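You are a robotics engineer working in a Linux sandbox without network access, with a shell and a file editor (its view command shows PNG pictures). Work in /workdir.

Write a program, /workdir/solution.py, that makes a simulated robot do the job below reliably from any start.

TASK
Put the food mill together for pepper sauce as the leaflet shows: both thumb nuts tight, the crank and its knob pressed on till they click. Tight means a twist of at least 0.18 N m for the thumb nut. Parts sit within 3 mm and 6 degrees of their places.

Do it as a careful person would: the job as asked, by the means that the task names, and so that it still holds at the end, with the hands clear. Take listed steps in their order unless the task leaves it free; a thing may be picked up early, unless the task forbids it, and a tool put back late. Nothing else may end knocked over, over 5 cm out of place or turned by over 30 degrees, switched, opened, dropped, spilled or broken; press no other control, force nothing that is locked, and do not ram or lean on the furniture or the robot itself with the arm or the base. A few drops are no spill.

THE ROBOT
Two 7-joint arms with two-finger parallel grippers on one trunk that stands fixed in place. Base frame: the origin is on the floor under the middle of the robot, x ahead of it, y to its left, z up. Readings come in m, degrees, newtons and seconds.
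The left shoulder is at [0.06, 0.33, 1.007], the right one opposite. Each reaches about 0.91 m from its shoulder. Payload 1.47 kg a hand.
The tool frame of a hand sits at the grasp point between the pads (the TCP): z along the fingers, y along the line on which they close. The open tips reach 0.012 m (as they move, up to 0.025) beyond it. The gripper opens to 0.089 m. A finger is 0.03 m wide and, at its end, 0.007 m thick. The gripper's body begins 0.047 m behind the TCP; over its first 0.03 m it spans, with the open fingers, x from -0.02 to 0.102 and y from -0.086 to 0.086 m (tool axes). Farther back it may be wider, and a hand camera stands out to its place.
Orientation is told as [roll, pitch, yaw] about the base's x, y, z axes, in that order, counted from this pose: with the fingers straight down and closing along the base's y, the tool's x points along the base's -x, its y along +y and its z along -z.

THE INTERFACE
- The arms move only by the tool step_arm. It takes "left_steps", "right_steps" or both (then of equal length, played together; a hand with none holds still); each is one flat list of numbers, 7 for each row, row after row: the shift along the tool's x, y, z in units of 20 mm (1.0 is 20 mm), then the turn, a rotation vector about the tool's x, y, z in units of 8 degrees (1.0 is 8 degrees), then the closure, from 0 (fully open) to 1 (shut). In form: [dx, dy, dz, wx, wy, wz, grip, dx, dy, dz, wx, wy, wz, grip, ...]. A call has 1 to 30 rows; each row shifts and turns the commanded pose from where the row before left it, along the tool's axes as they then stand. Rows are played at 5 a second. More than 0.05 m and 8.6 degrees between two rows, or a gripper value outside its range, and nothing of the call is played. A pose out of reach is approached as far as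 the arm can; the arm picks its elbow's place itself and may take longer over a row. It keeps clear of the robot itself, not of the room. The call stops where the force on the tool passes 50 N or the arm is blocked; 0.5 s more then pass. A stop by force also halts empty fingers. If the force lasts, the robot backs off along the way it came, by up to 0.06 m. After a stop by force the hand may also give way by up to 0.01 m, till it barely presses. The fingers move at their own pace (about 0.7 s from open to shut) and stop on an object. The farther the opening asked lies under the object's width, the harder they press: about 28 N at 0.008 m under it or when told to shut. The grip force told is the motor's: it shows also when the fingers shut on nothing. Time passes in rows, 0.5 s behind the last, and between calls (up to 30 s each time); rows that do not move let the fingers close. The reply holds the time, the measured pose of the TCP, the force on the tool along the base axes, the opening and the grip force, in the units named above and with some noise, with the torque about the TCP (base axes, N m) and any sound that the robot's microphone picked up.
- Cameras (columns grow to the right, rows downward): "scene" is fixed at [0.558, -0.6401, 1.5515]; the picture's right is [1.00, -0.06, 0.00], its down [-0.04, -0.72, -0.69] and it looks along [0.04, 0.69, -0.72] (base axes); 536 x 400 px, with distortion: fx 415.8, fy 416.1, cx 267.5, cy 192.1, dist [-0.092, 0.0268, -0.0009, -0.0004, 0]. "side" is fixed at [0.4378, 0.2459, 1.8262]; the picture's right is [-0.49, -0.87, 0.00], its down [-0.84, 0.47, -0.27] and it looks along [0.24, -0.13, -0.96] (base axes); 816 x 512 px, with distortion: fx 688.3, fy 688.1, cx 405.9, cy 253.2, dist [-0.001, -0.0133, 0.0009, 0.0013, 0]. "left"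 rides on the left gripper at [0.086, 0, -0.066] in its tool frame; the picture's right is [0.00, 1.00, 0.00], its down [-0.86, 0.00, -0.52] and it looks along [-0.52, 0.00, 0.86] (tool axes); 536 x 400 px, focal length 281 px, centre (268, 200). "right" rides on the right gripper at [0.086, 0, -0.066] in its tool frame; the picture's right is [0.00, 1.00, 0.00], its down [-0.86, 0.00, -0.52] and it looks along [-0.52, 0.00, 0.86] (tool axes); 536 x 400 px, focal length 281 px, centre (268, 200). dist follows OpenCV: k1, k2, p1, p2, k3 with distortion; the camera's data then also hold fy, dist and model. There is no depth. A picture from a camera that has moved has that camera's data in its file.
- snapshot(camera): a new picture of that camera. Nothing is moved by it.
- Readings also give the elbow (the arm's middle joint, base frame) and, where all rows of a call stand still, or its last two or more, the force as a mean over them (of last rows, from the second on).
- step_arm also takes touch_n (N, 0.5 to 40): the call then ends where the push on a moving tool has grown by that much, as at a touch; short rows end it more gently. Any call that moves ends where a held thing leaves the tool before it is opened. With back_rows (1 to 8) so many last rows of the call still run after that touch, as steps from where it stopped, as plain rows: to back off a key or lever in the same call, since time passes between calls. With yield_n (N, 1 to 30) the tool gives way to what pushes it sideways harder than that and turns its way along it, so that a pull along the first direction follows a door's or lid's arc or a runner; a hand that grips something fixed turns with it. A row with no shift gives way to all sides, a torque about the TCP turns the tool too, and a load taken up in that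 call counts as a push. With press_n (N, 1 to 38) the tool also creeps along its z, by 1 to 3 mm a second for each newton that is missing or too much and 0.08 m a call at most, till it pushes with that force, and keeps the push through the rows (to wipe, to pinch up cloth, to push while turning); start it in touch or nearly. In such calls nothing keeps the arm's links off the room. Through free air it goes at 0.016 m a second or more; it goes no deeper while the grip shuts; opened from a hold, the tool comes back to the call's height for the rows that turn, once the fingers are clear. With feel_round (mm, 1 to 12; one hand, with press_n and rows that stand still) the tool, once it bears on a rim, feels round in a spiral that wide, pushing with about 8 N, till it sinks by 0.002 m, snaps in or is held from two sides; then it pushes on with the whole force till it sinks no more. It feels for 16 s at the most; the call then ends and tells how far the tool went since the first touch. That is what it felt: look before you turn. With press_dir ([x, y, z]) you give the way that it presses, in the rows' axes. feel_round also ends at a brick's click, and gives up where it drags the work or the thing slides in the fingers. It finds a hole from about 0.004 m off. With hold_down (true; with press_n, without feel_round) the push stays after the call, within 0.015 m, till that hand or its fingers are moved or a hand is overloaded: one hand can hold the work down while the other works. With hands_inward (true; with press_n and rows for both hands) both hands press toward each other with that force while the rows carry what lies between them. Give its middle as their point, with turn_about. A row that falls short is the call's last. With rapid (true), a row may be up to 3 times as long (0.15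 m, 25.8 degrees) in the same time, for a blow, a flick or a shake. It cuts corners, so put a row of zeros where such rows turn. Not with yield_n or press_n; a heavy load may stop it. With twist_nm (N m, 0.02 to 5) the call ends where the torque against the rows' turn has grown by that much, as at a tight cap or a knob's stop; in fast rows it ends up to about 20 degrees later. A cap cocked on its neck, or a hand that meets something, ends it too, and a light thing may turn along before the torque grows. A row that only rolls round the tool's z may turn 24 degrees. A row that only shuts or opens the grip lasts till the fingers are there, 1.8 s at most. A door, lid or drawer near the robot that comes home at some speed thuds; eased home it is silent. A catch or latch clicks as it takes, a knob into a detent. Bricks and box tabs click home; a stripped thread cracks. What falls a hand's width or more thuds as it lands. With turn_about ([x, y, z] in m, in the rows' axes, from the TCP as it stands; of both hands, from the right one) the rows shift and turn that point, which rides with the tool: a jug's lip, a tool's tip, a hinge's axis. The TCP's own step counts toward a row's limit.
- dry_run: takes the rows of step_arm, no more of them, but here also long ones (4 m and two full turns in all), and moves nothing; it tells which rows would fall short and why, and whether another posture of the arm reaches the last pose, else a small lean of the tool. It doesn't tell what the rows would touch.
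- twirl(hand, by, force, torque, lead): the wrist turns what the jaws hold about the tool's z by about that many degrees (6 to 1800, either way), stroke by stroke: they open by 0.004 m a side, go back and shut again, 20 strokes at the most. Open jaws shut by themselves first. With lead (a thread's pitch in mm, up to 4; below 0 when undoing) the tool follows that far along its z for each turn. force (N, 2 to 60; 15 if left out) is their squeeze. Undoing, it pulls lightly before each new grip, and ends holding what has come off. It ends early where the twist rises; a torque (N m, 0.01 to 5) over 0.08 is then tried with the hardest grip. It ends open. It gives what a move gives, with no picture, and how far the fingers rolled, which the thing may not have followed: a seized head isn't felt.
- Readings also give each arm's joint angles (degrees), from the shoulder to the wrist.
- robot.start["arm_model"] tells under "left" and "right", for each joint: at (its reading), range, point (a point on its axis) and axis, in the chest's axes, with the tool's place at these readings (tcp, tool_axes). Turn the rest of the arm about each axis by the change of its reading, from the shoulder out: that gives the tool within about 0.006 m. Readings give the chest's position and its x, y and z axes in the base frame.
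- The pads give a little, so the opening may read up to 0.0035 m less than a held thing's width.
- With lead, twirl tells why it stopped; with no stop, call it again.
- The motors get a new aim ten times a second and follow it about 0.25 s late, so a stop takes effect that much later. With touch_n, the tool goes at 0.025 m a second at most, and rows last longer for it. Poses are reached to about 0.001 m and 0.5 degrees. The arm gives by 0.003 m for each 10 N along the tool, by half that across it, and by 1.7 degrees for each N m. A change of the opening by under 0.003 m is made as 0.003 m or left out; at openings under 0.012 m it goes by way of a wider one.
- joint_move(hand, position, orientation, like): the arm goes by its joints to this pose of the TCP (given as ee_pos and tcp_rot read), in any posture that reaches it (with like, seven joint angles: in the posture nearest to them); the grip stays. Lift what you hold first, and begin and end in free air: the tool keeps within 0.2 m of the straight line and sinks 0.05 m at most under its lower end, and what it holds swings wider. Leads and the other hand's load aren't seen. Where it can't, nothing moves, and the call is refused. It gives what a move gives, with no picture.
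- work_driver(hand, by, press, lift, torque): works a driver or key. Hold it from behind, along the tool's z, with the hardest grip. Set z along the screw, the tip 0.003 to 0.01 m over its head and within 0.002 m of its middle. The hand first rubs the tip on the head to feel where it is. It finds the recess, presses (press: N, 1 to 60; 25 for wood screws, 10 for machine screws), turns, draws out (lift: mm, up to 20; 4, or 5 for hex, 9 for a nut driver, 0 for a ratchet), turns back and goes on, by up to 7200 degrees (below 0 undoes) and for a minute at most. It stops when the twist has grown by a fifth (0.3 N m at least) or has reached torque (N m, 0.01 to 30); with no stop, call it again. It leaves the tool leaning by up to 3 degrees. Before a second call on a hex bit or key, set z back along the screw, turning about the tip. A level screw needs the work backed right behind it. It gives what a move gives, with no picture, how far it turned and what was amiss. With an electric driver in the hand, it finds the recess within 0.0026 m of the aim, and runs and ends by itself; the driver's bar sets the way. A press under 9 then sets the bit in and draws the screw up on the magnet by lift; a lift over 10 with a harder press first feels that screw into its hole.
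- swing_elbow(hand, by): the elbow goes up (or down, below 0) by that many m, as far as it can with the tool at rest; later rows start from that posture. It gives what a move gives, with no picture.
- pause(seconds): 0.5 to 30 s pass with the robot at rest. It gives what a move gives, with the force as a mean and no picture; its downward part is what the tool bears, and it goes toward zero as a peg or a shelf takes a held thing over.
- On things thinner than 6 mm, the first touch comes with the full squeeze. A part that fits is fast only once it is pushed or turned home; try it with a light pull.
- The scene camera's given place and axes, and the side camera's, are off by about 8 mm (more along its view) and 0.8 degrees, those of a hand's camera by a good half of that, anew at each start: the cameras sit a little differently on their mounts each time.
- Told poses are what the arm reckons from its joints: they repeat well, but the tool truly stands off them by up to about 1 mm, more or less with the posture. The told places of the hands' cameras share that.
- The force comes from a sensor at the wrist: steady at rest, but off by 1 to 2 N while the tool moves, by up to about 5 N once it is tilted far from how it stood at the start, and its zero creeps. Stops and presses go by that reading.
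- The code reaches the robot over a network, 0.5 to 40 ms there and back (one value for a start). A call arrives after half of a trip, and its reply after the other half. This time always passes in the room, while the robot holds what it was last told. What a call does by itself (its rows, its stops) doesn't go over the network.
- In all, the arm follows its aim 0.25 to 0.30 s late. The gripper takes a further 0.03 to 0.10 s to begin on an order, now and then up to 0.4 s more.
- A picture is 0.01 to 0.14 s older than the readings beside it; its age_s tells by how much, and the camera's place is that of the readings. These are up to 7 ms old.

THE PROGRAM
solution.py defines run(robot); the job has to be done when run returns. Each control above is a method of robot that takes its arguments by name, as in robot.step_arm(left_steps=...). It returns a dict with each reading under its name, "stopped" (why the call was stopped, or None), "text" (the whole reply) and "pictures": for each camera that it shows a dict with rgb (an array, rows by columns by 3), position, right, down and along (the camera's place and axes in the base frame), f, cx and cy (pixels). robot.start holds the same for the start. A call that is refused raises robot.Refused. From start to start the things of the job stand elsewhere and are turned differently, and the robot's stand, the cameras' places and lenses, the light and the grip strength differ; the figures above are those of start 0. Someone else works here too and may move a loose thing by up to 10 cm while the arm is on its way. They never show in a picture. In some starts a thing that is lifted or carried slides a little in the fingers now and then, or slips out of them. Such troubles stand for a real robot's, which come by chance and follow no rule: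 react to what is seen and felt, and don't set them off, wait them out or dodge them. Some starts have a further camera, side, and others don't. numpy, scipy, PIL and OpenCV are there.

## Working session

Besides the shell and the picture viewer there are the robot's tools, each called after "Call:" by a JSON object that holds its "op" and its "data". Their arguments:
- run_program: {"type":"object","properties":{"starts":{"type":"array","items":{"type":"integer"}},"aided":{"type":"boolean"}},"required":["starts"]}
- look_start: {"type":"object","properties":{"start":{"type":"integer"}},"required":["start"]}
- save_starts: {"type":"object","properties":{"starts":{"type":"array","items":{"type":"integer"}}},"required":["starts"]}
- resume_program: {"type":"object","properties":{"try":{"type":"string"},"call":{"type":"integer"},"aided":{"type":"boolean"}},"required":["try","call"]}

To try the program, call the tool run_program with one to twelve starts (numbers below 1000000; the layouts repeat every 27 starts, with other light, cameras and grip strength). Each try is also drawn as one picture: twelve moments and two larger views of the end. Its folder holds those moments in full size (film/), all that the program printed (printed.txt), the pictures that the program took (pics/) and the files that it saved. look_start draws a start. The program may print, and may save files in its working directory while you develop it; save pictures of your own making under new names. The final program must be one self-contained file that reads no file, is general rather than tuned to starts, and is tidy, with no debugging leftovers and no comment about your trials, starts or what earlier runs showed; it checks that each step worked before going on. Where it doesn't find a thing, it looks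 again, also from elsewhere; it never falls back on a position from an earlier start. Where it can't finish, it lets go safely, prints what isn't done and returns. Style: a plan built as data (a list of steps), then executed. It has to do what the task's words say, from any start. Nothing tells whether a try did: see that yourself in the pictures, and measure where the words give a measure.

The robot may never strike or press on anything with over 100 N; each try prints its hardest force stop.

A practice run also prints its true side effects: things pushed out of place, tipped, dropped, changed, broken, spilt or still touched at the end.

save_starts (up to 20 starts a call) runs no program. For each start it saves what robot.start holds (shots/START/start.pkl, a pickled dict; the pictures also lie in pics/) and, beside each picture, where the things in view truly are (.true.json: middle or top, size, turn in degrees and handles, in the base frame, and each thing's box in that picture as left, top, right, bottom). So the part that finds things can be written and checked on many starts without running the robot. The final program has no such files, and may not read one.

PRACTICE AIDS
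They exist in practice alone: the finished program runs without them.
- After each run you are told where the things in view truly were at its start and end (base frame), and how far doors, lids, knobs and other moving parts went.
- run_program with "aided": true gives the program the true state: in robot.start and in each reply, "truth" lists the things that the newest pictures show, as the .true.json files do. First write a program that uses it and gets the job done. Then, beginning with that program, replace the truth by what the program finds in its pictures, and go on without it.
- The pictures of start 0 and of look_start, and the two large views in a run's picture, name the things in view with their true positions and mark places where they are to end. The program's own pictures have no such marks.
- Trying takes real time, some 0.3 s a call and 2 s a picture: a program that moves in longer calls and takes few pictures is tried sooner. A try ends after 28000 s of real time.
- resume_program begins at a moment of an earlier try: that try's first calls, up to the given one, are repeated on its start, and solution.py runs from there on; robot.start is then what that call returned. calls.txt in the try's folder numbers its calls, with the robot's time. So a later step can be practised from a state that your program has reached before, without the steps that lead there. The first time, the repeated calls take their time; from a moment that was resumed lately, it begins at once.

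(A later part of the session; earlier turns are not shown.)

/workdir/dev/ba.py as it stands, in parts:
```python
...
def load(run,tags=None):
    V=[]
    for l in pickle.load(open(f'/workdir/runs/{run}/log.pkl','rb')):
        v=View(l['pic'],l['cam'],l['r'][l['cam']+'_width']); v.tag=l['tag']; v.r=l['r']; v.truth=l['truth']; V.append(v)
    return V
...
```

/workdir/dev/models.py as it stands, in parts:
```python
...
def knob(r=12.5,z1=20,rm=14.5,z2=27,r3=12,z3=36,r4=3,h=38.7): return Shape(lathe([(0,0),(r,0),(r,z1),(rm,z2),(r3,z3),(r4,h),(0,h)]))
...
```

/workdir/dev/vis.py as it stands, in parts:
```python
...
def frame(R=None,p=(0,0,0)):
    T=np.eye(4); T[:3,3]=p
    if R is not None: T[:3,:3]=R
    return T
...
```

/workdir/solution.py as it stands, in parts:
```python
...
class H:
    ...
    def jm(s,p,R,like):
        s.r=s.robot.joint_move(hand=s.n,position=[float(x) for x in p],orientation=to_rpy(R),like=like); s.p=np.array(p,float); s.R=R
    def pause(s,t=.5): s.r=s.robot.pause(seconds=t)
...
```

```bash
mkdir -p /workdir/src; cd /workdir
cat > dev/build.sh <<'E'
#!/bin/bash
cd /workdir; python3 - <<'P'
import glob
open('dev/sol.py','w').write('\n\n'.join(open(f).read().rstrip('\n')+'\n' for f in sorted(glob.glob('src/*.py'))))
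P
cat dev/sol.py "$@" > solution.py
E
chmod +x dev/build.sh
cat > src/a_geom.py <<'E'
"""Put the food mill together: sieve disc, paddle, sleeve, cross bar, thumb nuts, crank, knob.

The parts are found by fitting their outlines to the edges in the hand cameras' pictures.
Lengths are in m and angles in degrees, except that shapes are drawn in mm.
"""
import itertools
from dataclasses import dataclass, field

import cv2
import numpy as np
from numpy.linalg import inv, norm
from scipy.spatial.transform import Rotation

MM = 1e-3
UP = np.array([0.0, 0.0, 1.0])


# ---------------------------------------------------------------- geometry

def unit(v):
    return v / np.maximum(norm(v, axis=-1, keepdims=True), 1e-12)


def wrap(angle, period=360.0):
    return (angle + period / 2) % period - period / 2


def heading(v):
    return np.degrees(np.arctan2(v[1], v[0]))


def shift(p):
    pose = np.eye(4)
    pose[:3, 3] = p
    return pose


def spin(rotvec):
    pose = np.eye(4)
    pose[:3, :3] = cv2.Rodrigues(np.radians(np.asarray(rotvec, float)))[0]
    return pose


def yaw(angle):
    return spin(UP * angle)


def raised(pose, height):
    return shift(UP * height) @ pose


def about(point, motion):
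    """The motion, carried out round a point rather than round the origin."""
    return shift(point) @ motion @ shift(-np.asarray(point))


def apply(pose, points):
    return np.asarray(points) @ pose[:3, :3].T + pose[:3, 3]


def rotvec(pose):
    return Rotation.from_matrix(pose[:3, :3]).as_rotvec(degrees=True)


def lean(pose):
    """Angle between a pose's z axis and the vertical."""
    return np.degrees(np.arccos(np.clip(pose[2, 2], -1, 1)))


def apart(a, b):
    return norm(a[:3, 3] - b[:3, 3])


def between(a, b, step, turn):
    """Poses on the straight way from a to b, at most step and turn apart; the last one is b."""
    w = rotvec(inv(a) @ b)
    n = int(max(apart(a, b) / step, norm(w) / turn)) + 1
    return [shift((b - a)[:3, 3] * i / n) @ a @ spin(w * i / n) for i in range(1, n + 1)]


# ---------------------------------------------------------------- shapes
# A solid is a stack of rings of points, in mm.

def lathe(profile, x=0.0, sides=32):
    a = np.arange(sides) * 2 * np.pi / sides
    return np.array([np.c_[x + r * np.cos(a), r * np.sin(a), np.full(sides, z)] for r, z in profile])


def capped(rings):
    rings = np.array(rings, float)
    ends = np.broadcast_to(rings[[0, -1]].mean(1, keepdims=True), rings[:2].shape)
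    return np.concatenate([ends[:1], rings, ends[1:]])


def box(x0, x1, y0, y1, z0, z1):
    return capped([[(x0, y0, z), (x1, y0, z), (x1, y1, z), (x0, y1, z)] for z in (z0, z1)])


def peg(radius, z0, z1, bevel, x=0.0):
    return lathe([(0, z0), (radius, z0), (radius, z1 - bevel), (radius - bevel, z1), (0, z1)], x, 24)


def plate(half, y0, y1, z0, z1, corner):
    arc = np.radians([0, 30, 60, 90])
    side = [(half, z0)] + [(half + corner * (np.cos(a) - 1), z1 + corner * (np.sin(a) - 1)) for a in arc]
    outline = side + [(-x, z) for x, z in side[::-1]]
    return capped([[(x, y, z) for x, z in outline] for y in (y0, y1)])


class Shape:
    """Solids as one mesh, which tells the edges that show from a given eye point."""

    def __init__(self, *solids):
        quads, edges, neighbours, count = [], [], [], 0
        for solid in solids:
            here = np.asarray(solid) * MM
            ahead = np.roll(here, -1, 1)
            grid = np.stack([here[:-1], ahead[:-1], ahead[1:], here[1:]], 2)
            q = grid.reshape(-1, 4, 3)
            index = count + np.arange(len(q)).reshape(grid.shape[:2])
            count += len(q)
            quads.append(q if np.sum(self._area(q) * q.mean(1)) > 0 else q[:, ::-1])
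            edges += [np.stack(pair, 2).reshape(-1, 2, 3)
                      for pair in ((here[1:-1], ahead[1:-1]), (here[:-1], here[1:]))]
            neighbours += [np.stack(pair, 2).reshape(-1, 2)
                           for pair in ((index[:-1], index[1:]), (index, np.roll(index, 1, 1)))]
        self.quads, self.edges, self.neighbours = map(np.concatenate, (quads, edges, neighbours))
        self.normals, self.middles = unit(self._area(self.quads)), self.quads.mean(1)
        self.sharp = self.normals[self.neighbours].prod(1).sum(1) < 0.8
        self.lengths = norm(self.edges[:, 1] - self.edges[:, 0], axis=1)
        self.corners = np.unique(self.quads.reshape(-1, 3), axis=0)

    @staticmethod
    def _area(quads):
        return np.cross(quads[:, 2] - quads[:, 0], quads[:, 3] - quads[:, 1]) / 2

    def _facing(self, eye):
        return np.sum(self.normals * (eye - self.middles), 1) > 0

    def outline(self, eye, spacing):
        """Evenly spaced points on the visible silhouettes and creases, with the edges' directions."""
        facing = self._facing(eye)[self.neighbours]
        shown = np.flatnonzero((facing[:, 0] != facing[:, 1]) | (self.sharp & facing[:, 0]))
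        run = np.cumsum(self.lengths[shown])
        at = np.arange(spacing / 2, run[-1], spacing)
        i = np.searchsorted(run, at)
        ends = self.edges[shown[i]]
        along = unit(ends[:, 1] - ends[:, 0])
        points = ends[:, 1] - along * (run[i] - at)[:, None]
        seen = ~self.hides(eye, points)
        return points[seen], along[seen]

    def hides(self, eye, points):
        """Which of the points lie behind this shape."""
        q = self.quads[self._facing(eye)] - eye
        triangles = np.concatenate([q[:, :3], q[:, [0, 2, 3]]])
        sides = np.cross(triangles[:, [1, 2, 0]], triangles[:, [2, 0, 1]])
        volume = np.sum(sides[:, 0] * triangles[:, 0], 1)
        real = np.abs(volume) > 1e-13
        sides = (sides[real] / volume[real, None, None]).astype(np.float32)
        a, b, c = (sides[:, k] @ (points - eye).T.astype(np.float32) for k in range(3))
        return np.any((a > -1e-5) & (b > -1e-5) & (c > -1e-5) & (a + b + c > 1.006), 0)

    def skin(self, spacing):
        """Points that cover the surface, about spacing apart."""
        points = []
        for a, b, c, d in self.quads:
            u = np.linspace(0, 1, int(max(norm(b - a), norm(c - d)) / spacing) + 2)[:, None, None]
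            v = np.linspace(0, 1, int(max(norm(d - a), norm(c - b)) / spacing) + 2)[None, :, None]
            points.append(((a + (b - a) * u) * (1 - v) + (d + (c - d) * u) * v).reshape(-1, 3))
        points = np.concatenate(points)
        return points[np.unique(np.round(points / spacing), axis=0, return_index=True)[1]]


STUD_X, CRANK_PIN_X = 96.3, 63.8


def bowl_shape():
    wall = lathe([(44, 58), (54.5, 58), (84, 130), (87.1, 130), (87.1, 130.8), (82.4, 130.8),
                  (52.3, 60), (44, 60), (44, 58)], sides=64)
    solids = [wall, box(-12.2, 12.2, 99.5, 183.6, 116, 127)]
    for side in (1, -1):
        solids += [box(side * 84.7, side * 110, -13, 13, 128.5, 131.9), peg(2.6, 130, 150, 1, side * STUD_X)]
    leg = capped([lathe([(3.4, z)], x, 12)[0] for x, z in ((100, 8), (88.2, 70), (73, 89))])
    foot = lathe([(0, 0), (5.7, 0), (7.7, 3), (7.7, 9), (5, 14.8), (0, 14.8)], 100, 12)
    return Shape(*solids, *(apply(yaw(a), s) for a in (45, 135, 225, 315) for s in (leg, foot)))


def paddle_shape():
    section = np.array([(10, 0, 0), (47.9, 0, 0), (47.9, 0, 2), (10, 0, 2)])
    blades = [capped([apply(yaw(start + 84.3 * u), section + UP * 17.6 * u) for u in np.linspace(0, 1, 9)])
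              for start in (0, 120, 240)]
    return Shape(lathe([(0, 0), (11, 0), (11, 46), (5, 46), (5, 116.5), (3.5, 118), (0, 118)], sides=24), *blades)


SHAPES = {
    "bowl": bowl_shape(),
    "disc": Shape(lathe([(0, 0), (50.9, 0), (50.9, 2.6), (0, 2.6)], sides=48), peg(5, 1, 23, 1.5)),
    "paddle": paddle_shape(),
    "sleeve": Shape(lathe([(6.5, 1.5), (8, 0), (10.5, 0), (10.5, 22), (6.5, 22), (6.5, 1.5)])),
    "bar": Shape(box(-109.8, 109.8, -12.9, 12.9, 0, 9.6), lathe([(5.7, 1), (12, 1), (12, 17), (5.7, 17), (5.7, 1)]),
                 *(lathe([(0, -0.01), (3.5, -0.01), (3.5, 9.61), (0, 9.61)], x, 24) for x in (STUD_X, -STUD_X))),
    "nut": Shape(lathe([(3, 1.5), (4.5, 0), (7.5, 0), (7.5, 4.8), (13.15, 4.8), (13.15, 15.9), (3, 15.9), (3, 1.5)])),
    "crank": Shape(peg(11.5, 0, 22.8, 1.5), box(8, 72.2, -6.3, 6.3, 0, 4.7), peg(4, 1, 22.6, 1, CRANK_PIN_X)),
    "knob": Shape(lathe([(0, 0), (12.4, 0), (12.4, 21.6), (14.4, 27), (12, 35.8), (3, 38.7), (0, 38.7)])),
}


def tip_reach(opening):
    """How far the finger tips lie beyond the TCP: their links swing forward as they shut."""
    return np.sqrt(0.055 ** 2 - (opening / 2 - 0.00894) ** 2) - 0.030


def finger_shape(opening):
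    """Pads, backing plates and ribs of both fingers, in the tool frame."""
    y, z = opening / 2 / MM, tip_reach(opening) / MM
    plates = [(14.6, 0.1, 2.25, -37.8, -0.6, 2.45), (15.7, 2.25, 7.2, -39, 0.9, 3.7), (7.7, 6.2, 14.1, -38, -8.55, 3.3)]
    return Shape(*(plate(half, side * (y + y0), side * (y + y1), z + z0, z + z1, corner)
                   for side in (1, -1) for half, y0, y1, z0, z1, corner in plates))


def finger_cover(opening):
    """The fingers and their links with a margin: what lies behind this counts as hidden."""
    y, z = opening / 2 / MM, tip_reach(opening) / MM
    blocks = [(16.5, -0.8, 8.5, z - 60, z + 1.5), (10, 0, 15.5, z - 70, z - 8), (20, -3, 40, -80, z - 45)]
    return Shape(*(box(-half, half, side * (y + y0), side * (y + y1), z0, z1)
                   for side in (1, -1) for half, y0, y1, z0, z1 in blocks))
E
cat > src/b_vision.py <<'E'
# ---------------------------------------------------------------- seeing

NOMINAL_MOUNT = shift([0.0865, 0, -0.0663]) @ spin([0, -31.14, 0]) @ yaw(90)
EDGE_BINS = 12


class View:
    """A hand camera's picture, with the tool's pose and the opening at which it was taken."""

    def __init__(self, picture, opening, mount):
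        told = shift(picture["position"])
        told[:3, :3] = Rotation.from_matrix(np.transpose([picture[k] for k in ("right", "down", "along")])).as_matrix()
        self.tool = told @ inv(NOMINAL_MOUNT)
        self.camera = self.tool @ mount
        self.opening, self.cover = opening, finger_cover(opening)
        self.focal, self.centre = picture["f"], np.array([picture["cx"], picture["cy"]]) - 0.5
        self.image = cv2.GaussianBlur(np.asarray(picture["rgb"], np.float32), (0, 0), 0.6)
        self.size = np.array(self.image.shape[1::-1])
        self._edge_maps = {}

    def pixels(self, points):
        local = apply(inv(self.camera), points)
        return local[..., :2] / np.maximum(local[..., 2:], 1e-3) * self.focal + self.centre

    def shows(self, points, others=()):
        """Which points lie in the picture, hidden neither by the fingers nor by others (shape, pose)."""
        uv = self.pixels(points)
        seen = np.all((uv > 4) & (uv < self.size - 5), axis=1)
        for shape, pose in others:
            if seen.any():
                back = inv(pose)
                seen[seen] = ~shape.hides(apply(back, self.camera[:3, 3]), apply(back, points[seen]))
        return seen

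    def sample(self, uv):
        uv = uv.astype(np.float32)
        return cv2.remap(self.image, uv[..., 0], uv[..., 1], cv2.INTER_CUBIC, borderMode=cv2.BORDER_REPLICATE)

    def nearest_edges(self, uv, normals, reach):
        """For each pixel: the offset along its normal to the likeliest edge, and that edge's weight (0 to 1)."""
        offsets = np.arange(-reach - 1, reach + 1.01, 0.5)
        line = uv[:, None] + offsets[None, :, None] * normals[:, None]
        sideways = (normals[:, ::-1] * [1, -1])[:, None]
        before, on, after = (self.sample(line + k * sideways) for k in (-1, 0, 1))
        profile = (before + on + after) / 3
        across = norm(profile[:, 2:] - profile[:, :-2], axis=2)
        along = norm(after - before, axis=2)[:, 2:-2] / 2
        a, b, c, offsets = across[:, :-2], across[:, 1:-1], across[:, 2:], offsets[2:-2]
        peak = (b >= a) & (b > c) & (b > 2 * along)
        best = np.argmax(peak * np.sqrt(b) * np.exp(-(offsets / reach) ** 2), 1)
        a, b, c, peak = (x[np.arange(len(best)), best] for x in (a, b, c, peak))
        fine = peak * 0.25 * (a - c) / np.minimum(a - 2 * b + c, -1e-6)
        return offsets[best] + fine, peak * np.clip((b - 4) / 8, 0, 1)

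    def edge_map(self, tolerance):
        """By direction and pixel: how surely an edge of that direction lies within tolerance pixels."""
        if tolerance not in self._edge_maps:
            gx, gy = (cv2.Sobel(self.image, -1, *order, scale=1 / 8) for order in ((1, 0), (0, 1)))
            xx, yy, xy = (gx * gx).sum(2), (gy * gy).sum(2), (gx * gy).sum(2)
            strength = np.sqrt(xx + yy)
            sure = np.clip((strength - 4) / 8, 0, 1) * (strength > 0.7 * cv2.dilate(strength, np.ones((3, 3))))
            direction = np.degrees(np.arctan2(2 * xy, xx - yy)) / 2 + 90
            disc = cv2.getStructuringElement(cv2.MORPH_ELLIPSE, (2 * tolerance + 1,) * 2)
            layers = [sure * (np.abs(wrap(direction - k * 180 / EDGE_BINS, 180)) < 16) for k in range(EDGE_BINS)]
            self._edge_maps[tolerance] = np.stack([cv2.blur(cv2.dilate(x, disc), (3, 3)) for x in layers]).astype(np.float16)
        return self._edge_maps[tolerance]

    def covered(self, things):
        """Mask of the pixels that these things (shape, pose) cover, and of the picture's border."""
        mask = np.ones(self.image.shape[:2], np.uint8)
        mask[1:-1, 1:-1] = 0
        for shape, pose in things:
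            quads = apply(pose, shape.quads)
            in_front = ((quads - self.camera[:3, 3]) @ self.camera[:3, 2]).min(1) > 0.005
            for quad in np.round(self.pixels(quads[in_front])).astype(np.int32):
                cv2.fillConvexPoly(mask, quad, 1)
        return cv2.dilate(mask, np.ones((3, 3))) > 0

    def rate(self, points, directions, offsets, hidden, tolerance):
        """For each offset: the share of the outline, shifted by it, that meets edges of the right direction."""
        edges, scores = self.edge_map(tolerance), np.zeros(len(offsets))
        alive = np.arange(len(offsets))
        for every in (max(len(points) // 12, 1), 1):
            placed = points[::every] + offsets[alive, None]
            uv = self.pixels(placed)
            d = self.pixels(placed + MM * directions[::every]) - uv
            layer = np.round(np.arctan2(d[..., 1], d[..., 0]) * EDGE_BINS / np.pi).astype(int) % EDGE_BINS
            u, v = np.moveaxis(np.clip(np.round(uv), 0, self.size - 1).astype(int), -1, 0)
            scores[alive] = np.where(hidden[v, u], 0.25, edges[layer, v, u]).mean(1, dtype=float)
            alive = alive[scores[alive] > 0.4]
        return scores

    def colour(self, points):
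        """Median colour at these points, as a multiple of the picture's median colour."""
        return np.median(self.sample(self.pixels(points)[None])[0], 0) / np.median(self.image[::8, ::8], (0, 1))


@dataclass
class Match:
    pose: np.ndarray
    quality: float      # share of the visible outline that lies on edges
    shown: float        # share of the outline that is visible


def fit(shape, pose, view, slack, others=(), reaches=(4, 3, 2, 1.5), axes=np.eye(4)):
    """Move a shape from pose until its outline lies on the picture's edges.

    slack is how far it is expected to move: mm along, then degrees about, the x, y and z of axes.
    """
    slack = np.asarray(slack, float)
    free, basis, state, start = slack > 0, axes[:3, :3], np.zeros(6), pose
    stiffness = np.diag(1 / slack[free] ** 2)
    for reach in reaches:
        eye = apply(inv(pose), view.camera[:3, 3])
        points, directions = shape.outline(eye, 3 * norm(eye - shape.middles.mean(0)) / view.focal)
        points, directions = apply(pose, points), directions @ pose[:3, :3].T
        seen = view.shows(points, others)
        if seen.sum() < 8:
            return Match(pose, 0.0, 0.0)
        points, directions = points[seen], directions[seen]
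        uv = view.pixels(points)
        normals = unit(view.pixels(points + 0.1 * MM * directions) - uv)[:, ::-1] * [1, -1]
        gaps, weights = view.nearest_edges(uv, normals, reach)
        moves = [MM * axis for axis in basis.T] + [np.radians(np.cross(axis, points - pose[:3, 3])) for axis in basis.T]
        slopes = np.stack([100 * np.sum((view.pixels(points + move / 100) - uv) * normals, 1) for move in moves], 1)
        slopes, step = slopes[:, free], np.zeros(free.sum())
        for scale in np.geomspace(1.5 * reach, reach / 2.5, 5):
            weighted = slopes.T * weights / (1 + ((gaps - slopes @ step) / scale) ** 2) ** 2
            step = np.linalg.solve(weighted @ slopes + stiffness, weighted @ gaps - stiffness @ state[free])
        state[free] += step
        pose = shift(basis @ state[:3] * MM) @ about(start[:3, 3], spin(basis @ state[3:])) @ start
    return Match(pose, float(np.mean(weights * (np.abs(gaps - slopes @ step) < 1))), float(seen.mean()))


def lattice(*spans):
    """All points of a grid, each axis given as (first, last, step)."""
    return np.stack(np.meshgrid(*(np.arange(a, b + step / 2, step) for a, b, step in spans)), -1).reshape(-1, len(spans))


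def camera_mount(view):
    """Where the camera truly sits on the tool, told by where the fingers show in its picture."""
    fingers = finger_shape(view.opening)
    points, directions = fingers.outline(apply(inv(view.tool), view.camera[:3, 3]), 4 * MM)
    offsets = lattice((-14, 14, 1), (-14, 14, 1), (-27, 27, 1.5)) * MM @ view.camera[:3, :3].T
    scores = view.rate(apply(view.tool, points), directions @ view.tool[:3, :3].T, offsets, view.covered([]), 2)
    matches = [fit(fingers, shift(offsets[i]) @ view.tool, view, (9, 9, 9, 1, 1, 1), reaches=(4, 3, 2, 2, 1.5, 1.5))
               for i in np.argsort(-scores)[:6]]
    best = max(matches, key=lambda match: match.quality)
    return Match(inv(best.pose) @ view.camera, best.quality, best.shown)


def search(shape, rests, places, view, others, count):
    """The likeliest poses of a shape that lies in one of rests (poses at the origin) at one of places."""
    hidden, found = view.covered(others), []
    for rest in rests:
        eye = apply(inv(rest), 5 * UP)
        points, directions = shape.outline(eye, np.ptp(shape.corners, axis=0).max() / 12)
        scores = view.rate(apply(rest, points), directions @ rest[:3, :3].T, places, hidden, 3)
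        found += [(scores[i], shift(places[i]) @ rest) for i in np.argsort(-scores)[:40] if scores[i] > 0.4]
    picked = []
    for _, pose in sorted(found, key=lambda item: -item[0]):
        if len(picked) < count and all(apart(pose, p) > 0.012 or norm(rotvec(inv(p) @ pose)) > 25 for p in picked):
            picked.append(pose)
    return picked
E
dev/build.sh
cat > dev/util.py <<'E'
import sys; sys.path.insert(0,'/workdir/dev')
from sol import *
import pickle,glob,time
np.set_printoptions(precision=2,suppress=True,linewidth=170)
NAMES={'food mill bowl':'bowl','sieve disc':'disc','mill paddle':'paddle','spacer sleeve':'sleeve','cross bar':'bar','thumb nut':'nut','mill crank':'crank','crank knob':'knob'}
def true_pose(t):
    k=NAMES[t['name']]; T=shift([*t['centre'][:2],t['foot_top_z'][0]])@yaw(t['yaw'])
    return k,T@shift({'bowl':[0,-.0485,0],'crank':[-.0305,0,0]}.get(k,[0,0,0]))
def six(T): return np.r_[T[:3,3]*1000,rotvec(T)]
def draw(v,things,sc=1,im=None):
    if im is None: im=cv2.resize(np.clip(v.image,0,255).astype(np.uint8)[:,:,::-1],None,fx=sc,fy=sc,interpolation=cv2.INTER_CUBIC)
    for sh,T in things:
        eye=apply(inv(T),v.camera[:3,3]); P,D=sh.outline(eye,4*norm(eye)/v.focal)
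        for p in v.pixels(apply(T,P)): cv2.circle(im,tuple(int(x) for x in np.round(np.clip((p+.5)*sc-.5,-1e4,1e4)*16)),10,(0,255,0),-1,cv2.LINE_AA,4)
    return im
def grid(ims,cols,out='/tmp/a.png'):
    ims=list(ims)
    while len(ims)%cols: ims.append(ims[0]*0)
    cv2.imwrite(out,np.vstack([np.hstack(ims[i:i+cols]) for i in range(0,len(ims),cols)]))
E
cat > dev/t1.py <<'E'
from util import *
D=[]
for f in sorted(glob.glob('/workdir/runs/007_*/log.pkl')):
    L=pickle.load(open(f,'rb'))
    for h in('left','right'):
        t=time.time(); ms=[camera_mount(View(l['pic'],l['r'][h+'_width'],NOMINAL_MOUNT)) for l in L if l['cam']==h and l['tag'] in('far','far2','near')]
        x=[six(inv(NOMINAL_MOUNT)@m.pose) for m in ms]; D.append(x[2]-x[1])
        print(f[-10:-8],h[0],x[1],'d2',x[2]-x[1],'dn',(x[0]-x[1])[2:4],np.array([m.quality for m in ms]),round(time.time()-t,1))
print(np.mean(D,0),np.std(D,0))
E
python3 dev/t1.py
```

```text
28 l [-2.2   1.52  4.44  0.43  0.31  0.03] d2 [-0.13 -0.57 -0.38 -0.27  0.06  0.  ] dn [ 0.04 -0.02] [0.76 0.81 0.74] 1.1
28 r [-0.58 -2.06 -3.03  0.16  0.01 -0.09] d2 [ 0.1  -0.84 -0.37 -0.42 -0.02  0.07] dn [ 0.03 -0.13] [0.7  0.78 0.72] 1.0
29 l [ 2.85 -2.14 -9.2  -0.05 -0.44  0.45] d2 [-0.17 -1.11 -0.16 -0.56  0.08 -0.05] dn [ 0.04 -0.13] [0.58 0.7  0.7 ] 1.1
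29 r [-2.43 -1.62 -1.74  0.36 -0.05 -0.1 ] d2 [ 0.23 -0.74 -0.01 -0.41 -0.09  0.03] dn [ 0.07 -0.04] [0.68 0.78 0.64] 0.9
30 l [-4.73 -3.97 -9.46  0.02 -0.51  0.26] d2 [-0.1  -0.73 -0.41 -0.32  0.04  0.02] dn [ 0.04 -0.03] [0.67 0.74 0.73] 0.9
30 r [ 3.28 -3.4  -0.72  0.36  0.42 -0.61] d2 [ 0.   -0.27 -0.03 -0.14  0.01  0.02] dn [ 0.02 -0.04] [0.78 0.82 0.63] 0.8
31 l [ 0.05  0.27 -5.23  0.25  0.29  0.05] d2 [-0.1  -0.7  -0.37 -0.37  0.04 -0.02] dn [-0.01 -0.02] [0.68 0.75 0.75] 1.2
31 r [ 2.76  3.96  7.78  0.07  0.21 -0.17] d2 [ 0.1  -0.2  -0.45 -0.08 -0.05  0.03] dn [-0.   -0.02] [0.79 0.81 0.77] 0.9
32 l [-0.17 -2.75  4.58  0.23  0.19 -0.02] d2 [-0.03 -0.74 -0.34 -0.32  0.04  0.06] dn [ 0.04 -0.05] [0.85 0.85 0.72] 0.8
32 r [-1.91  2.24  8.12 -0.14 -0.14 -0.31] d2 [ 0.07 -0.57 -0.54 -0.23 -0.01  0.07] dn [ 0.06 -0.04] [0.85 0.84 0.76] 0.9
33 l [-2.45  0.45 -3.07  0.   -0.15  0.32] d2 [-0.11 -1.08 -0.56 -0.52  0.05  0.01] dn [ 0.04 -0.02] [0.69 0.75 0.76] 1.2
33 r [ 1.24 -0.99  8.36 -0.25 -0.06 -0.37] d2 [ 0.13 -0.17 -0.08 -0.11 -0.05  0.03] dn [ 0.03 -0.06] [0.87 0.93 0.78] 0.9
34 l [-2.92 -1.24  1.08  0.36 -0.11  0.31] d2 [-0.55 -1.   -0.33 -0.49  0.21 -0.1 ] dn [ 0.05 -0.04] [0.72 0.79 0.67] 0.9
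34 r [ 0.8   0.93 -0.5  -0.43  0.65 -0.65] d2 [ 0.06 -0.82 -0.34 -0.43 -0.02  0.02] dn [ 0.05 -0.07] [0.75 0.78 0.78] 1.1
35 l [-1.74 -1.84  1.4   0.42  0.15 -0.02] d2 [-0.12 -0.65  0.48 -0.44  0.06  0.  ] dn [ 0.14 -0.29] [0.69 0.8  0.67] 0.9
35 r [ 2.73  0.58  3.5   0.59 -0.45  0.04] d2 [ 0.14 -0.94 -0.3  -0.5  -0.04  0.04] dn [ 0.05 -0.11] [0.73 0.82 0.72] 1.0
36 l [  2.03  -3.2  -10.52   0.1   -0.22   0.57] d2 [-0.64 -0.08  0.28 -0.11  0.27 -0.15] dn [ 0.01 -0.12] [0.55 0.64 0.59] 1.0
36 r [-3.05  0.93 -1.63  0.31  0.04 -0.16] d2 [ 0.01 -0.75 -0.42 -0.38  0.01  0.04] dn [ 0.03 -0.06] [0.67 0.77 0.76] 1.0
37 l [-2.39 -1.53  4.85  0.09 -0.18 -0.05] d2 [-0.06 -0.51 -0.41 -0.2   0.03  0.01] dn [ 0.05 -0.  ] [0.86 0.85 0.73] 1.2
37 r [-1.27  0.08  6.83 -0.52 -0.35 -0.19] d2 [-0.02 -0.69 -0.41 -0.32  0.01  0.02] dn [ 0.02 -0.01] [0.83 0.86 0.77] 1.0
38 l [ 3.96 -0.53  2.55  0.35 -0.19 -0.46] d2 [-0.03 -0.79 -0.38 -0.37  0.02  0.01] dn [ 0.06 -0.17] [0.67 0.77 0.62] 1.0
38 r [ 2.39  3.82 -7.57  0.22 -0.41 -0.5 ] d2 [ 0.08 -0.76 -0.56 -0.39 -0.03  0.01] dn [ 0.02 -0.02] [0.68 0.74 0.77] 1.0
39 l [ 1.28  1.49  4.45  0.26  0.11 -0.03] d2 [-0.1   0.25 -0.04  0.12  0.05 -0.01] dn [ 0.01 -0.05] [0.69 0.74 0.63] 1.0
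39 r [-5.45 -2.4   1.84 -0.2   0.4   0.09] d2 [ 0.09  0.22  0.03  0.1  -0.04  0.03] dn [-0.01 -0.06] [0.8  0.82 0.68] 0.9
[-0.05 -0.59 -0.25 -0.3   0.03  0.01] [0.19 0.36 0.26 0.18 0.08 0.05]
```

```bash
cd /workdir; cat src/a_geom.py; cat dev/build.sh
```

```text
"""Put the food mill together: sieve disc, paddle, sleeve, cross bar, thumb nuts, crank, knob.

The parts are found by fitting their outlines to the edges in the hand cameras' pictures.
Lengths are in m and angles in degrees, except that shapes are drawn in mm.
"""
import itertools
from dataclasses import dataclass, field

import cv2
import numpy as np
from numpy.linalg import inv, norm
from scipy.spatial.transform import Rotation

MM = 1e-3
UP = np.array([0.0, 0.0, 1.0])


# ---------------------------------------------------------------- geometry

def unit(v):
    return v / np.maximum(norm(v, axis=-1, keepdims=True), 1e-12)


def wrap(angle, period=360.0):
    return (angle + period / 2) % period - period / 2


def heading(v):
    return np.degrees(np.arctan2(v[1], v[0]))


def shift(p):
    pose = np.eye(4)
    pose[:3, 3] = p
    return pose


def spin(rotvec):
    pose = np.eye(4)
    pose[:3, :3] = cv2.Rodrigues(np.radians(np.asarray(rotvec, float)))[0]
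    return pose


def yaw(angle):
    return spin(UP * angle)


def raised(pose, height):
    return shift(UP * height) @ pose


def about(point, motion):
    """The motion, carried out round a point rather than round the origin."""
    return shift(point) @ motion @ shift(-np.asarray(point))


def apply(pose, points):
    return np.asarray(points) @ pose[:3, :3].T + pose[:3, 3]


def rotvec(pose):
    return Rotation.from_matrix(pose[:3, :3]).as_rotvec(degrees=True)


def lean(pose):
    """Angle between a pose's z axis and the vertical."""
    return np.degrees(np.arccos(np.clip(pose[2, 2], -1, 1)))


def apart(a, b):
    return norm(a[:3, 3] - b[:3, 3])


def between(a, b, step, turn):
    """Poses on the straight way from a to b, at most step and turn apart; the last one is b."""
    w = rotvec(inv(a) @ b)
    n = int(max(apart(a, b) / step, norm(w) / turn)) + 1
    return [shift((b - a)[:3, 3] * i / n) @ a @ spin(w * i / n) for i in range(1, n + 1)]


# ---------------------------------------------------------------- shapes
# A solid is a stack of rings of points, in mm.

def lathe(profile, x=0.0, sides=32):
    a = np.arange(sides) * 2 * np.pi / sides
    return np.array([np.c_[x + r * np.cos(a), r * np.sin(a), np.full(sides, z)] for r, z in profile])


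def capped(rings):
    rings = np.array(rings, float)
    ends = np.broadcast_to(rings[[0, -1]].mean(1, keepdims=True), rings[:2].shape)
    return np.concatenate([ends[:1], rings, ends[1:]])


def box(x0, x1, y0, y1, z0, z1):
    return capped([[(x0, y0, z), (x1, y0, z), (x1, y1, z), (x0, y1, z)] for z in (z0, z1)])


def peg(radius, z0, z1, bevel, x=0.0):
    return lathe([(0, z0), (radius, z0), (radius, z1 - bevel), (radius - bevel, z1), (0, z1)], x, 24)


def plate(half, y0, y1, z0, z1, corner):
    arc = np.radians([0, 30, 60, 90])
    side = [(half, z0)] + [(half + corner * (np.cos(a) - 1), z1 + corner * (np.sin(a) - 1)) for a in arc]
    outline = side + [(-x, z) for x, z in side[::-1]]
    return capped([[(x, y, z) for x, z in outline] for y in (y0, y1)])


class Shape:
    """Solids as one mesh, which tells the edges that show from a given eye point."""

    def __init__(self, *solids):
        quads, edges, neighbours, count = [], [], [], 0
        for solid in solids:
            here = np.asarray(solid) * MM
            ahead = np.roll(here, -1, 1)
            grid = np.stack([here[:-1], ahead[:-1], ahead[1:], here[1:]], 2)
            q = grid.reshape(-1, 4, 3)
            index = count + np.arange(len(q)).reshape(grid.shape[:2])
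            count += len(q)
            quads.append(q if np.sum(self._area(q) * q.mean(1)) > 0 else q[:, ::-1])
            edges += [np.stack(pair, 2).reshape(-1, 2, 3)
                      for pair in ((here[1:-1], ahead[1:-1]), (here[:-1], here[1:]))]
            neighbours += [np.stack(pair, 2).reshape(-1, 2)
                           for pair in ((index[:-1], index[1:]), (index, np.roll(index, 1, 1)))]
        self.quads, self.edges, self.neighbours = map(np.concatenate, (quads, edges, neighbours))
        self.normals, self.middles = unit(self._area(self.quads)), self.quads.mean(1)
        self.sharp = self.normals[self.neighbours].prod(1).sum(1) < 0.8
        self.lengths = norm(self.edges[:, 1] - self.edges[:, 0], axis=1)
        self.corners = np.unique(self.quads.reshape(-1, 3), axis=0)

    @staticmethod
    def _area(quads):
        return np.cross(quads[:, 2] - quads[:, 0], quads[:, 3] - quads[:, 1]) / 2

    def _facing(self, eye):
        return np.sum(self.normals * (eye - self.middles), 1) > 0

    def outline(self, eye, spacing):
        """Evenly spaced points on the visible silhouettes and creases, with the edges' directions."""
        facing = self._facing(eye)[self.neighbours]
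        shown = np.flatnonzero((facing[:, 0] != facing[:, 1]) | (self.sharp & facing[:, 0]))
        run = np.cumsum(self.lengths[shown])
        at = np.arange(spacing / 2, run[-1], spacing)
        i = np.searchsorted(run, at)
        ends = self.edges[shown[i]]
        along = unit(ends[:, 1] - ends[:, 0])
        points = ends[:, 1] - along * (run[i] - at)[:, None]
        seen = ~self.hides(eye, points)
        return points[seen], along[seen]

    def hides(self, eye, points):
        """Which of the points lie behind this shape."""
        q = self.quads[self._facing(eye)] - eye
        triangles = np.concatenate([q[:, :3], q[:, [0, 2, 3]]])
        sides = np.cross(triangles[:, [1, 2, 0]], triangles[:, [2, 0, 1]])
        volume = np.sum(sides[:, 0] * triangles[:, 0], 1)
        real = np.abs(volume) > 1e-13
        sides = (sides[real] / volume[real, None, None]).astype(np.float32)
        a, b, c = (sides[:, k] @ (points - eye).T.astype(np.float32) for k in range(3))
        return np.any((a > -1e-5) & (b > -1e-5) & (c > -1e-5) & (a + b + c > 1.006), 0)

    def skin(self, spacing):
        """Points that cover the surface, about spacing apart."""
        points = []
        for a, b, c, d in self.quads:
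            u = np.linspace(0, 1, int(max(norm(b - a), norm(c - d)) / spacing) + 2)[:, None, None]
            v = np.linspace(0, 1, int(max(norm(d - a), norm(c - b)) / spacing) + 2)[None, :, None]
            points.append(((a + (b - a) * u) * (1 - v) + (d + (c - d) * u) * v).reshape(-1, 3))
        points = np.concatenate(points)
        return points[np.unique(np.round(points / spacing), axis=0, return_index=True)[1]]


STUD_X, CRANK_PIN_X = 96.3, 63.8


def bowl_shape():
    wall = lathe([(44, 58), (54.5, 58), (84, 130), (87.1, 130), (87.1, 130.8), (82.4, 130.8),
                  (52.3, 60), (44, 60), (44, 58)], sides=64)
    solids = [wall, box(-12.2, 12.2, 99.5, 183.6, 116, 127)]
    for side in (1, -1):
        solids += [box(side * 84.7, side * 110, -13, 13, 128.5, 131.9), peg(2.6, 130, 150, 1, side * STUD_X)]
    leg = capped([lathe([(3.4, z)], x, 12)[0] for x, z in ((100, 8), (88.2, 70), (73, 89))])
    foot = lathe([(0, 0), (5.7, 0), (7.7, 3), (7.7, 9), (5, 14.8), (0, 14.8)], 100, 12)
    return Shape(*solids, *(apply(yaw(a), s) for a in (45, 135, 225, 315) for s in (leg, foot)))


def paddle_shape():
    section = np.array([(10, 0, 0), (47.9, 0, 0), (47.9, 0, 2), (10, 0, 2)])
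    blades = [capped([apply(yaw(start + 84.3 * u), section + UP * 17.6 * u) for u in np.linspace(0, 1, 9)])
              for start in (0, 120, 240)]
    return Shape(lathe([(0, 0), (11, 0), (11, 46), (5, 46), (5, 116.5), (3.5, 118), (0, 118)], sides=24), *blades)


SHAPES = {
    "bowl": bowl_shape(),
    "disc": Shape(lathe([(0, 0), (50.9, 0), (50.9, 2.6), (0, 2.6)], sides=48), peg(5, 1, 23, 1.5)),
    "paddle": paddle_shape(),
    "sleeve": Shape(lathe([(6.5, 1.5), (8, 0), (10.5, 0), (10.5, 22), (6.5, 22), (6.5, 1.5)])),
    "bar": Shape(box(-109.8, 109.8, -12.9, 12.9, 0, 9.6), lathe([(5.7, 1), (12, 1), (12, 17), (5.7, 17), (5.7, 1)]),
                 *(lathe([(0, -0.01), (3.5, -0.01), (3.5, 9.61), (0, 9.61)], x, 24) for x in (STUD_X, -STUD_X))),
    "nut": Shape(lathe([(3, 1.5), (4.5, 0), (7.5, 0), (7.5, 4.8), (13.15, 4.8), (13.15, 15.9), (3, 15.9), (3, 1.5)])),
    "crank": Shape(peg(11.5, 0, 22.8, 1.5), box(8, 72.2, -6.3, 6.3, 0, 4.7), peg(4, 1, 22.6, 1, CRANK_PIN_X)),
    "knob": Shape(lathe([(0, 0), (12.4, 0), (12.4, 21.6), (14.4, 27), (12, 35.8), (3, 38.7), (0, 38.7)])),
}


def tip_reach(opening):
    """How far the finger tips lie beyond the TCP: their links swing forward as they shut."""
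    return np.sqrt(0.055 ** 2 - (opening / 2 - 0.00894) ** 2) - 0.030


def finger_shape(opening):
    """Pads, backing plates and ribs of both fingers, in the tool frame."""
    y, z = opening / 2 / MM, tip_reach(opening) / MM
    plates = [(14.6, 0.1, 2.25, -37.8, -0.6, 2.45), (15.7, 2.25, 7.2, -39, 0.9, 3.7), (7.7, 6.2, 14.1, -38, -8.55, 3.3)]
    return Shape(*(plate(half, side * (y + y0), side * (y + y1), z + z0, z + z1, corner)
                   for side in (1, -1) for half, y0, y1, z0, z1, corner in plates))


def finger_cover(opening):
    """The fingers and their links with a margin: what lies behind this counts as hidden."""
    y, z = opening / 2 / MM, tip_reach(opening) / MM
    blocks = [(16.5, -0.8, 8.5, z - 60, z + 1.5), (10, 0, 15.5, z - 70, z - 8), (20, -3, 40, -80, z - 45)]
    return Shape(*(box(-half, half, side * (y + y0), side * (y + y1), z0, z1)
                   for side in (1, -1) for half, y0, y1, z0, z1 in blocks))
#!/bin/bash
cd /workdir; python3 - <<'P'
import glob
open('dev/sol.py','w').write('\n\n'.join(open(f).read().rstrip('\n')+'\n' for f in sorted(glob.glob('src/*.py'))))
P
cat dev/sol.py "$@" > solution.py
```

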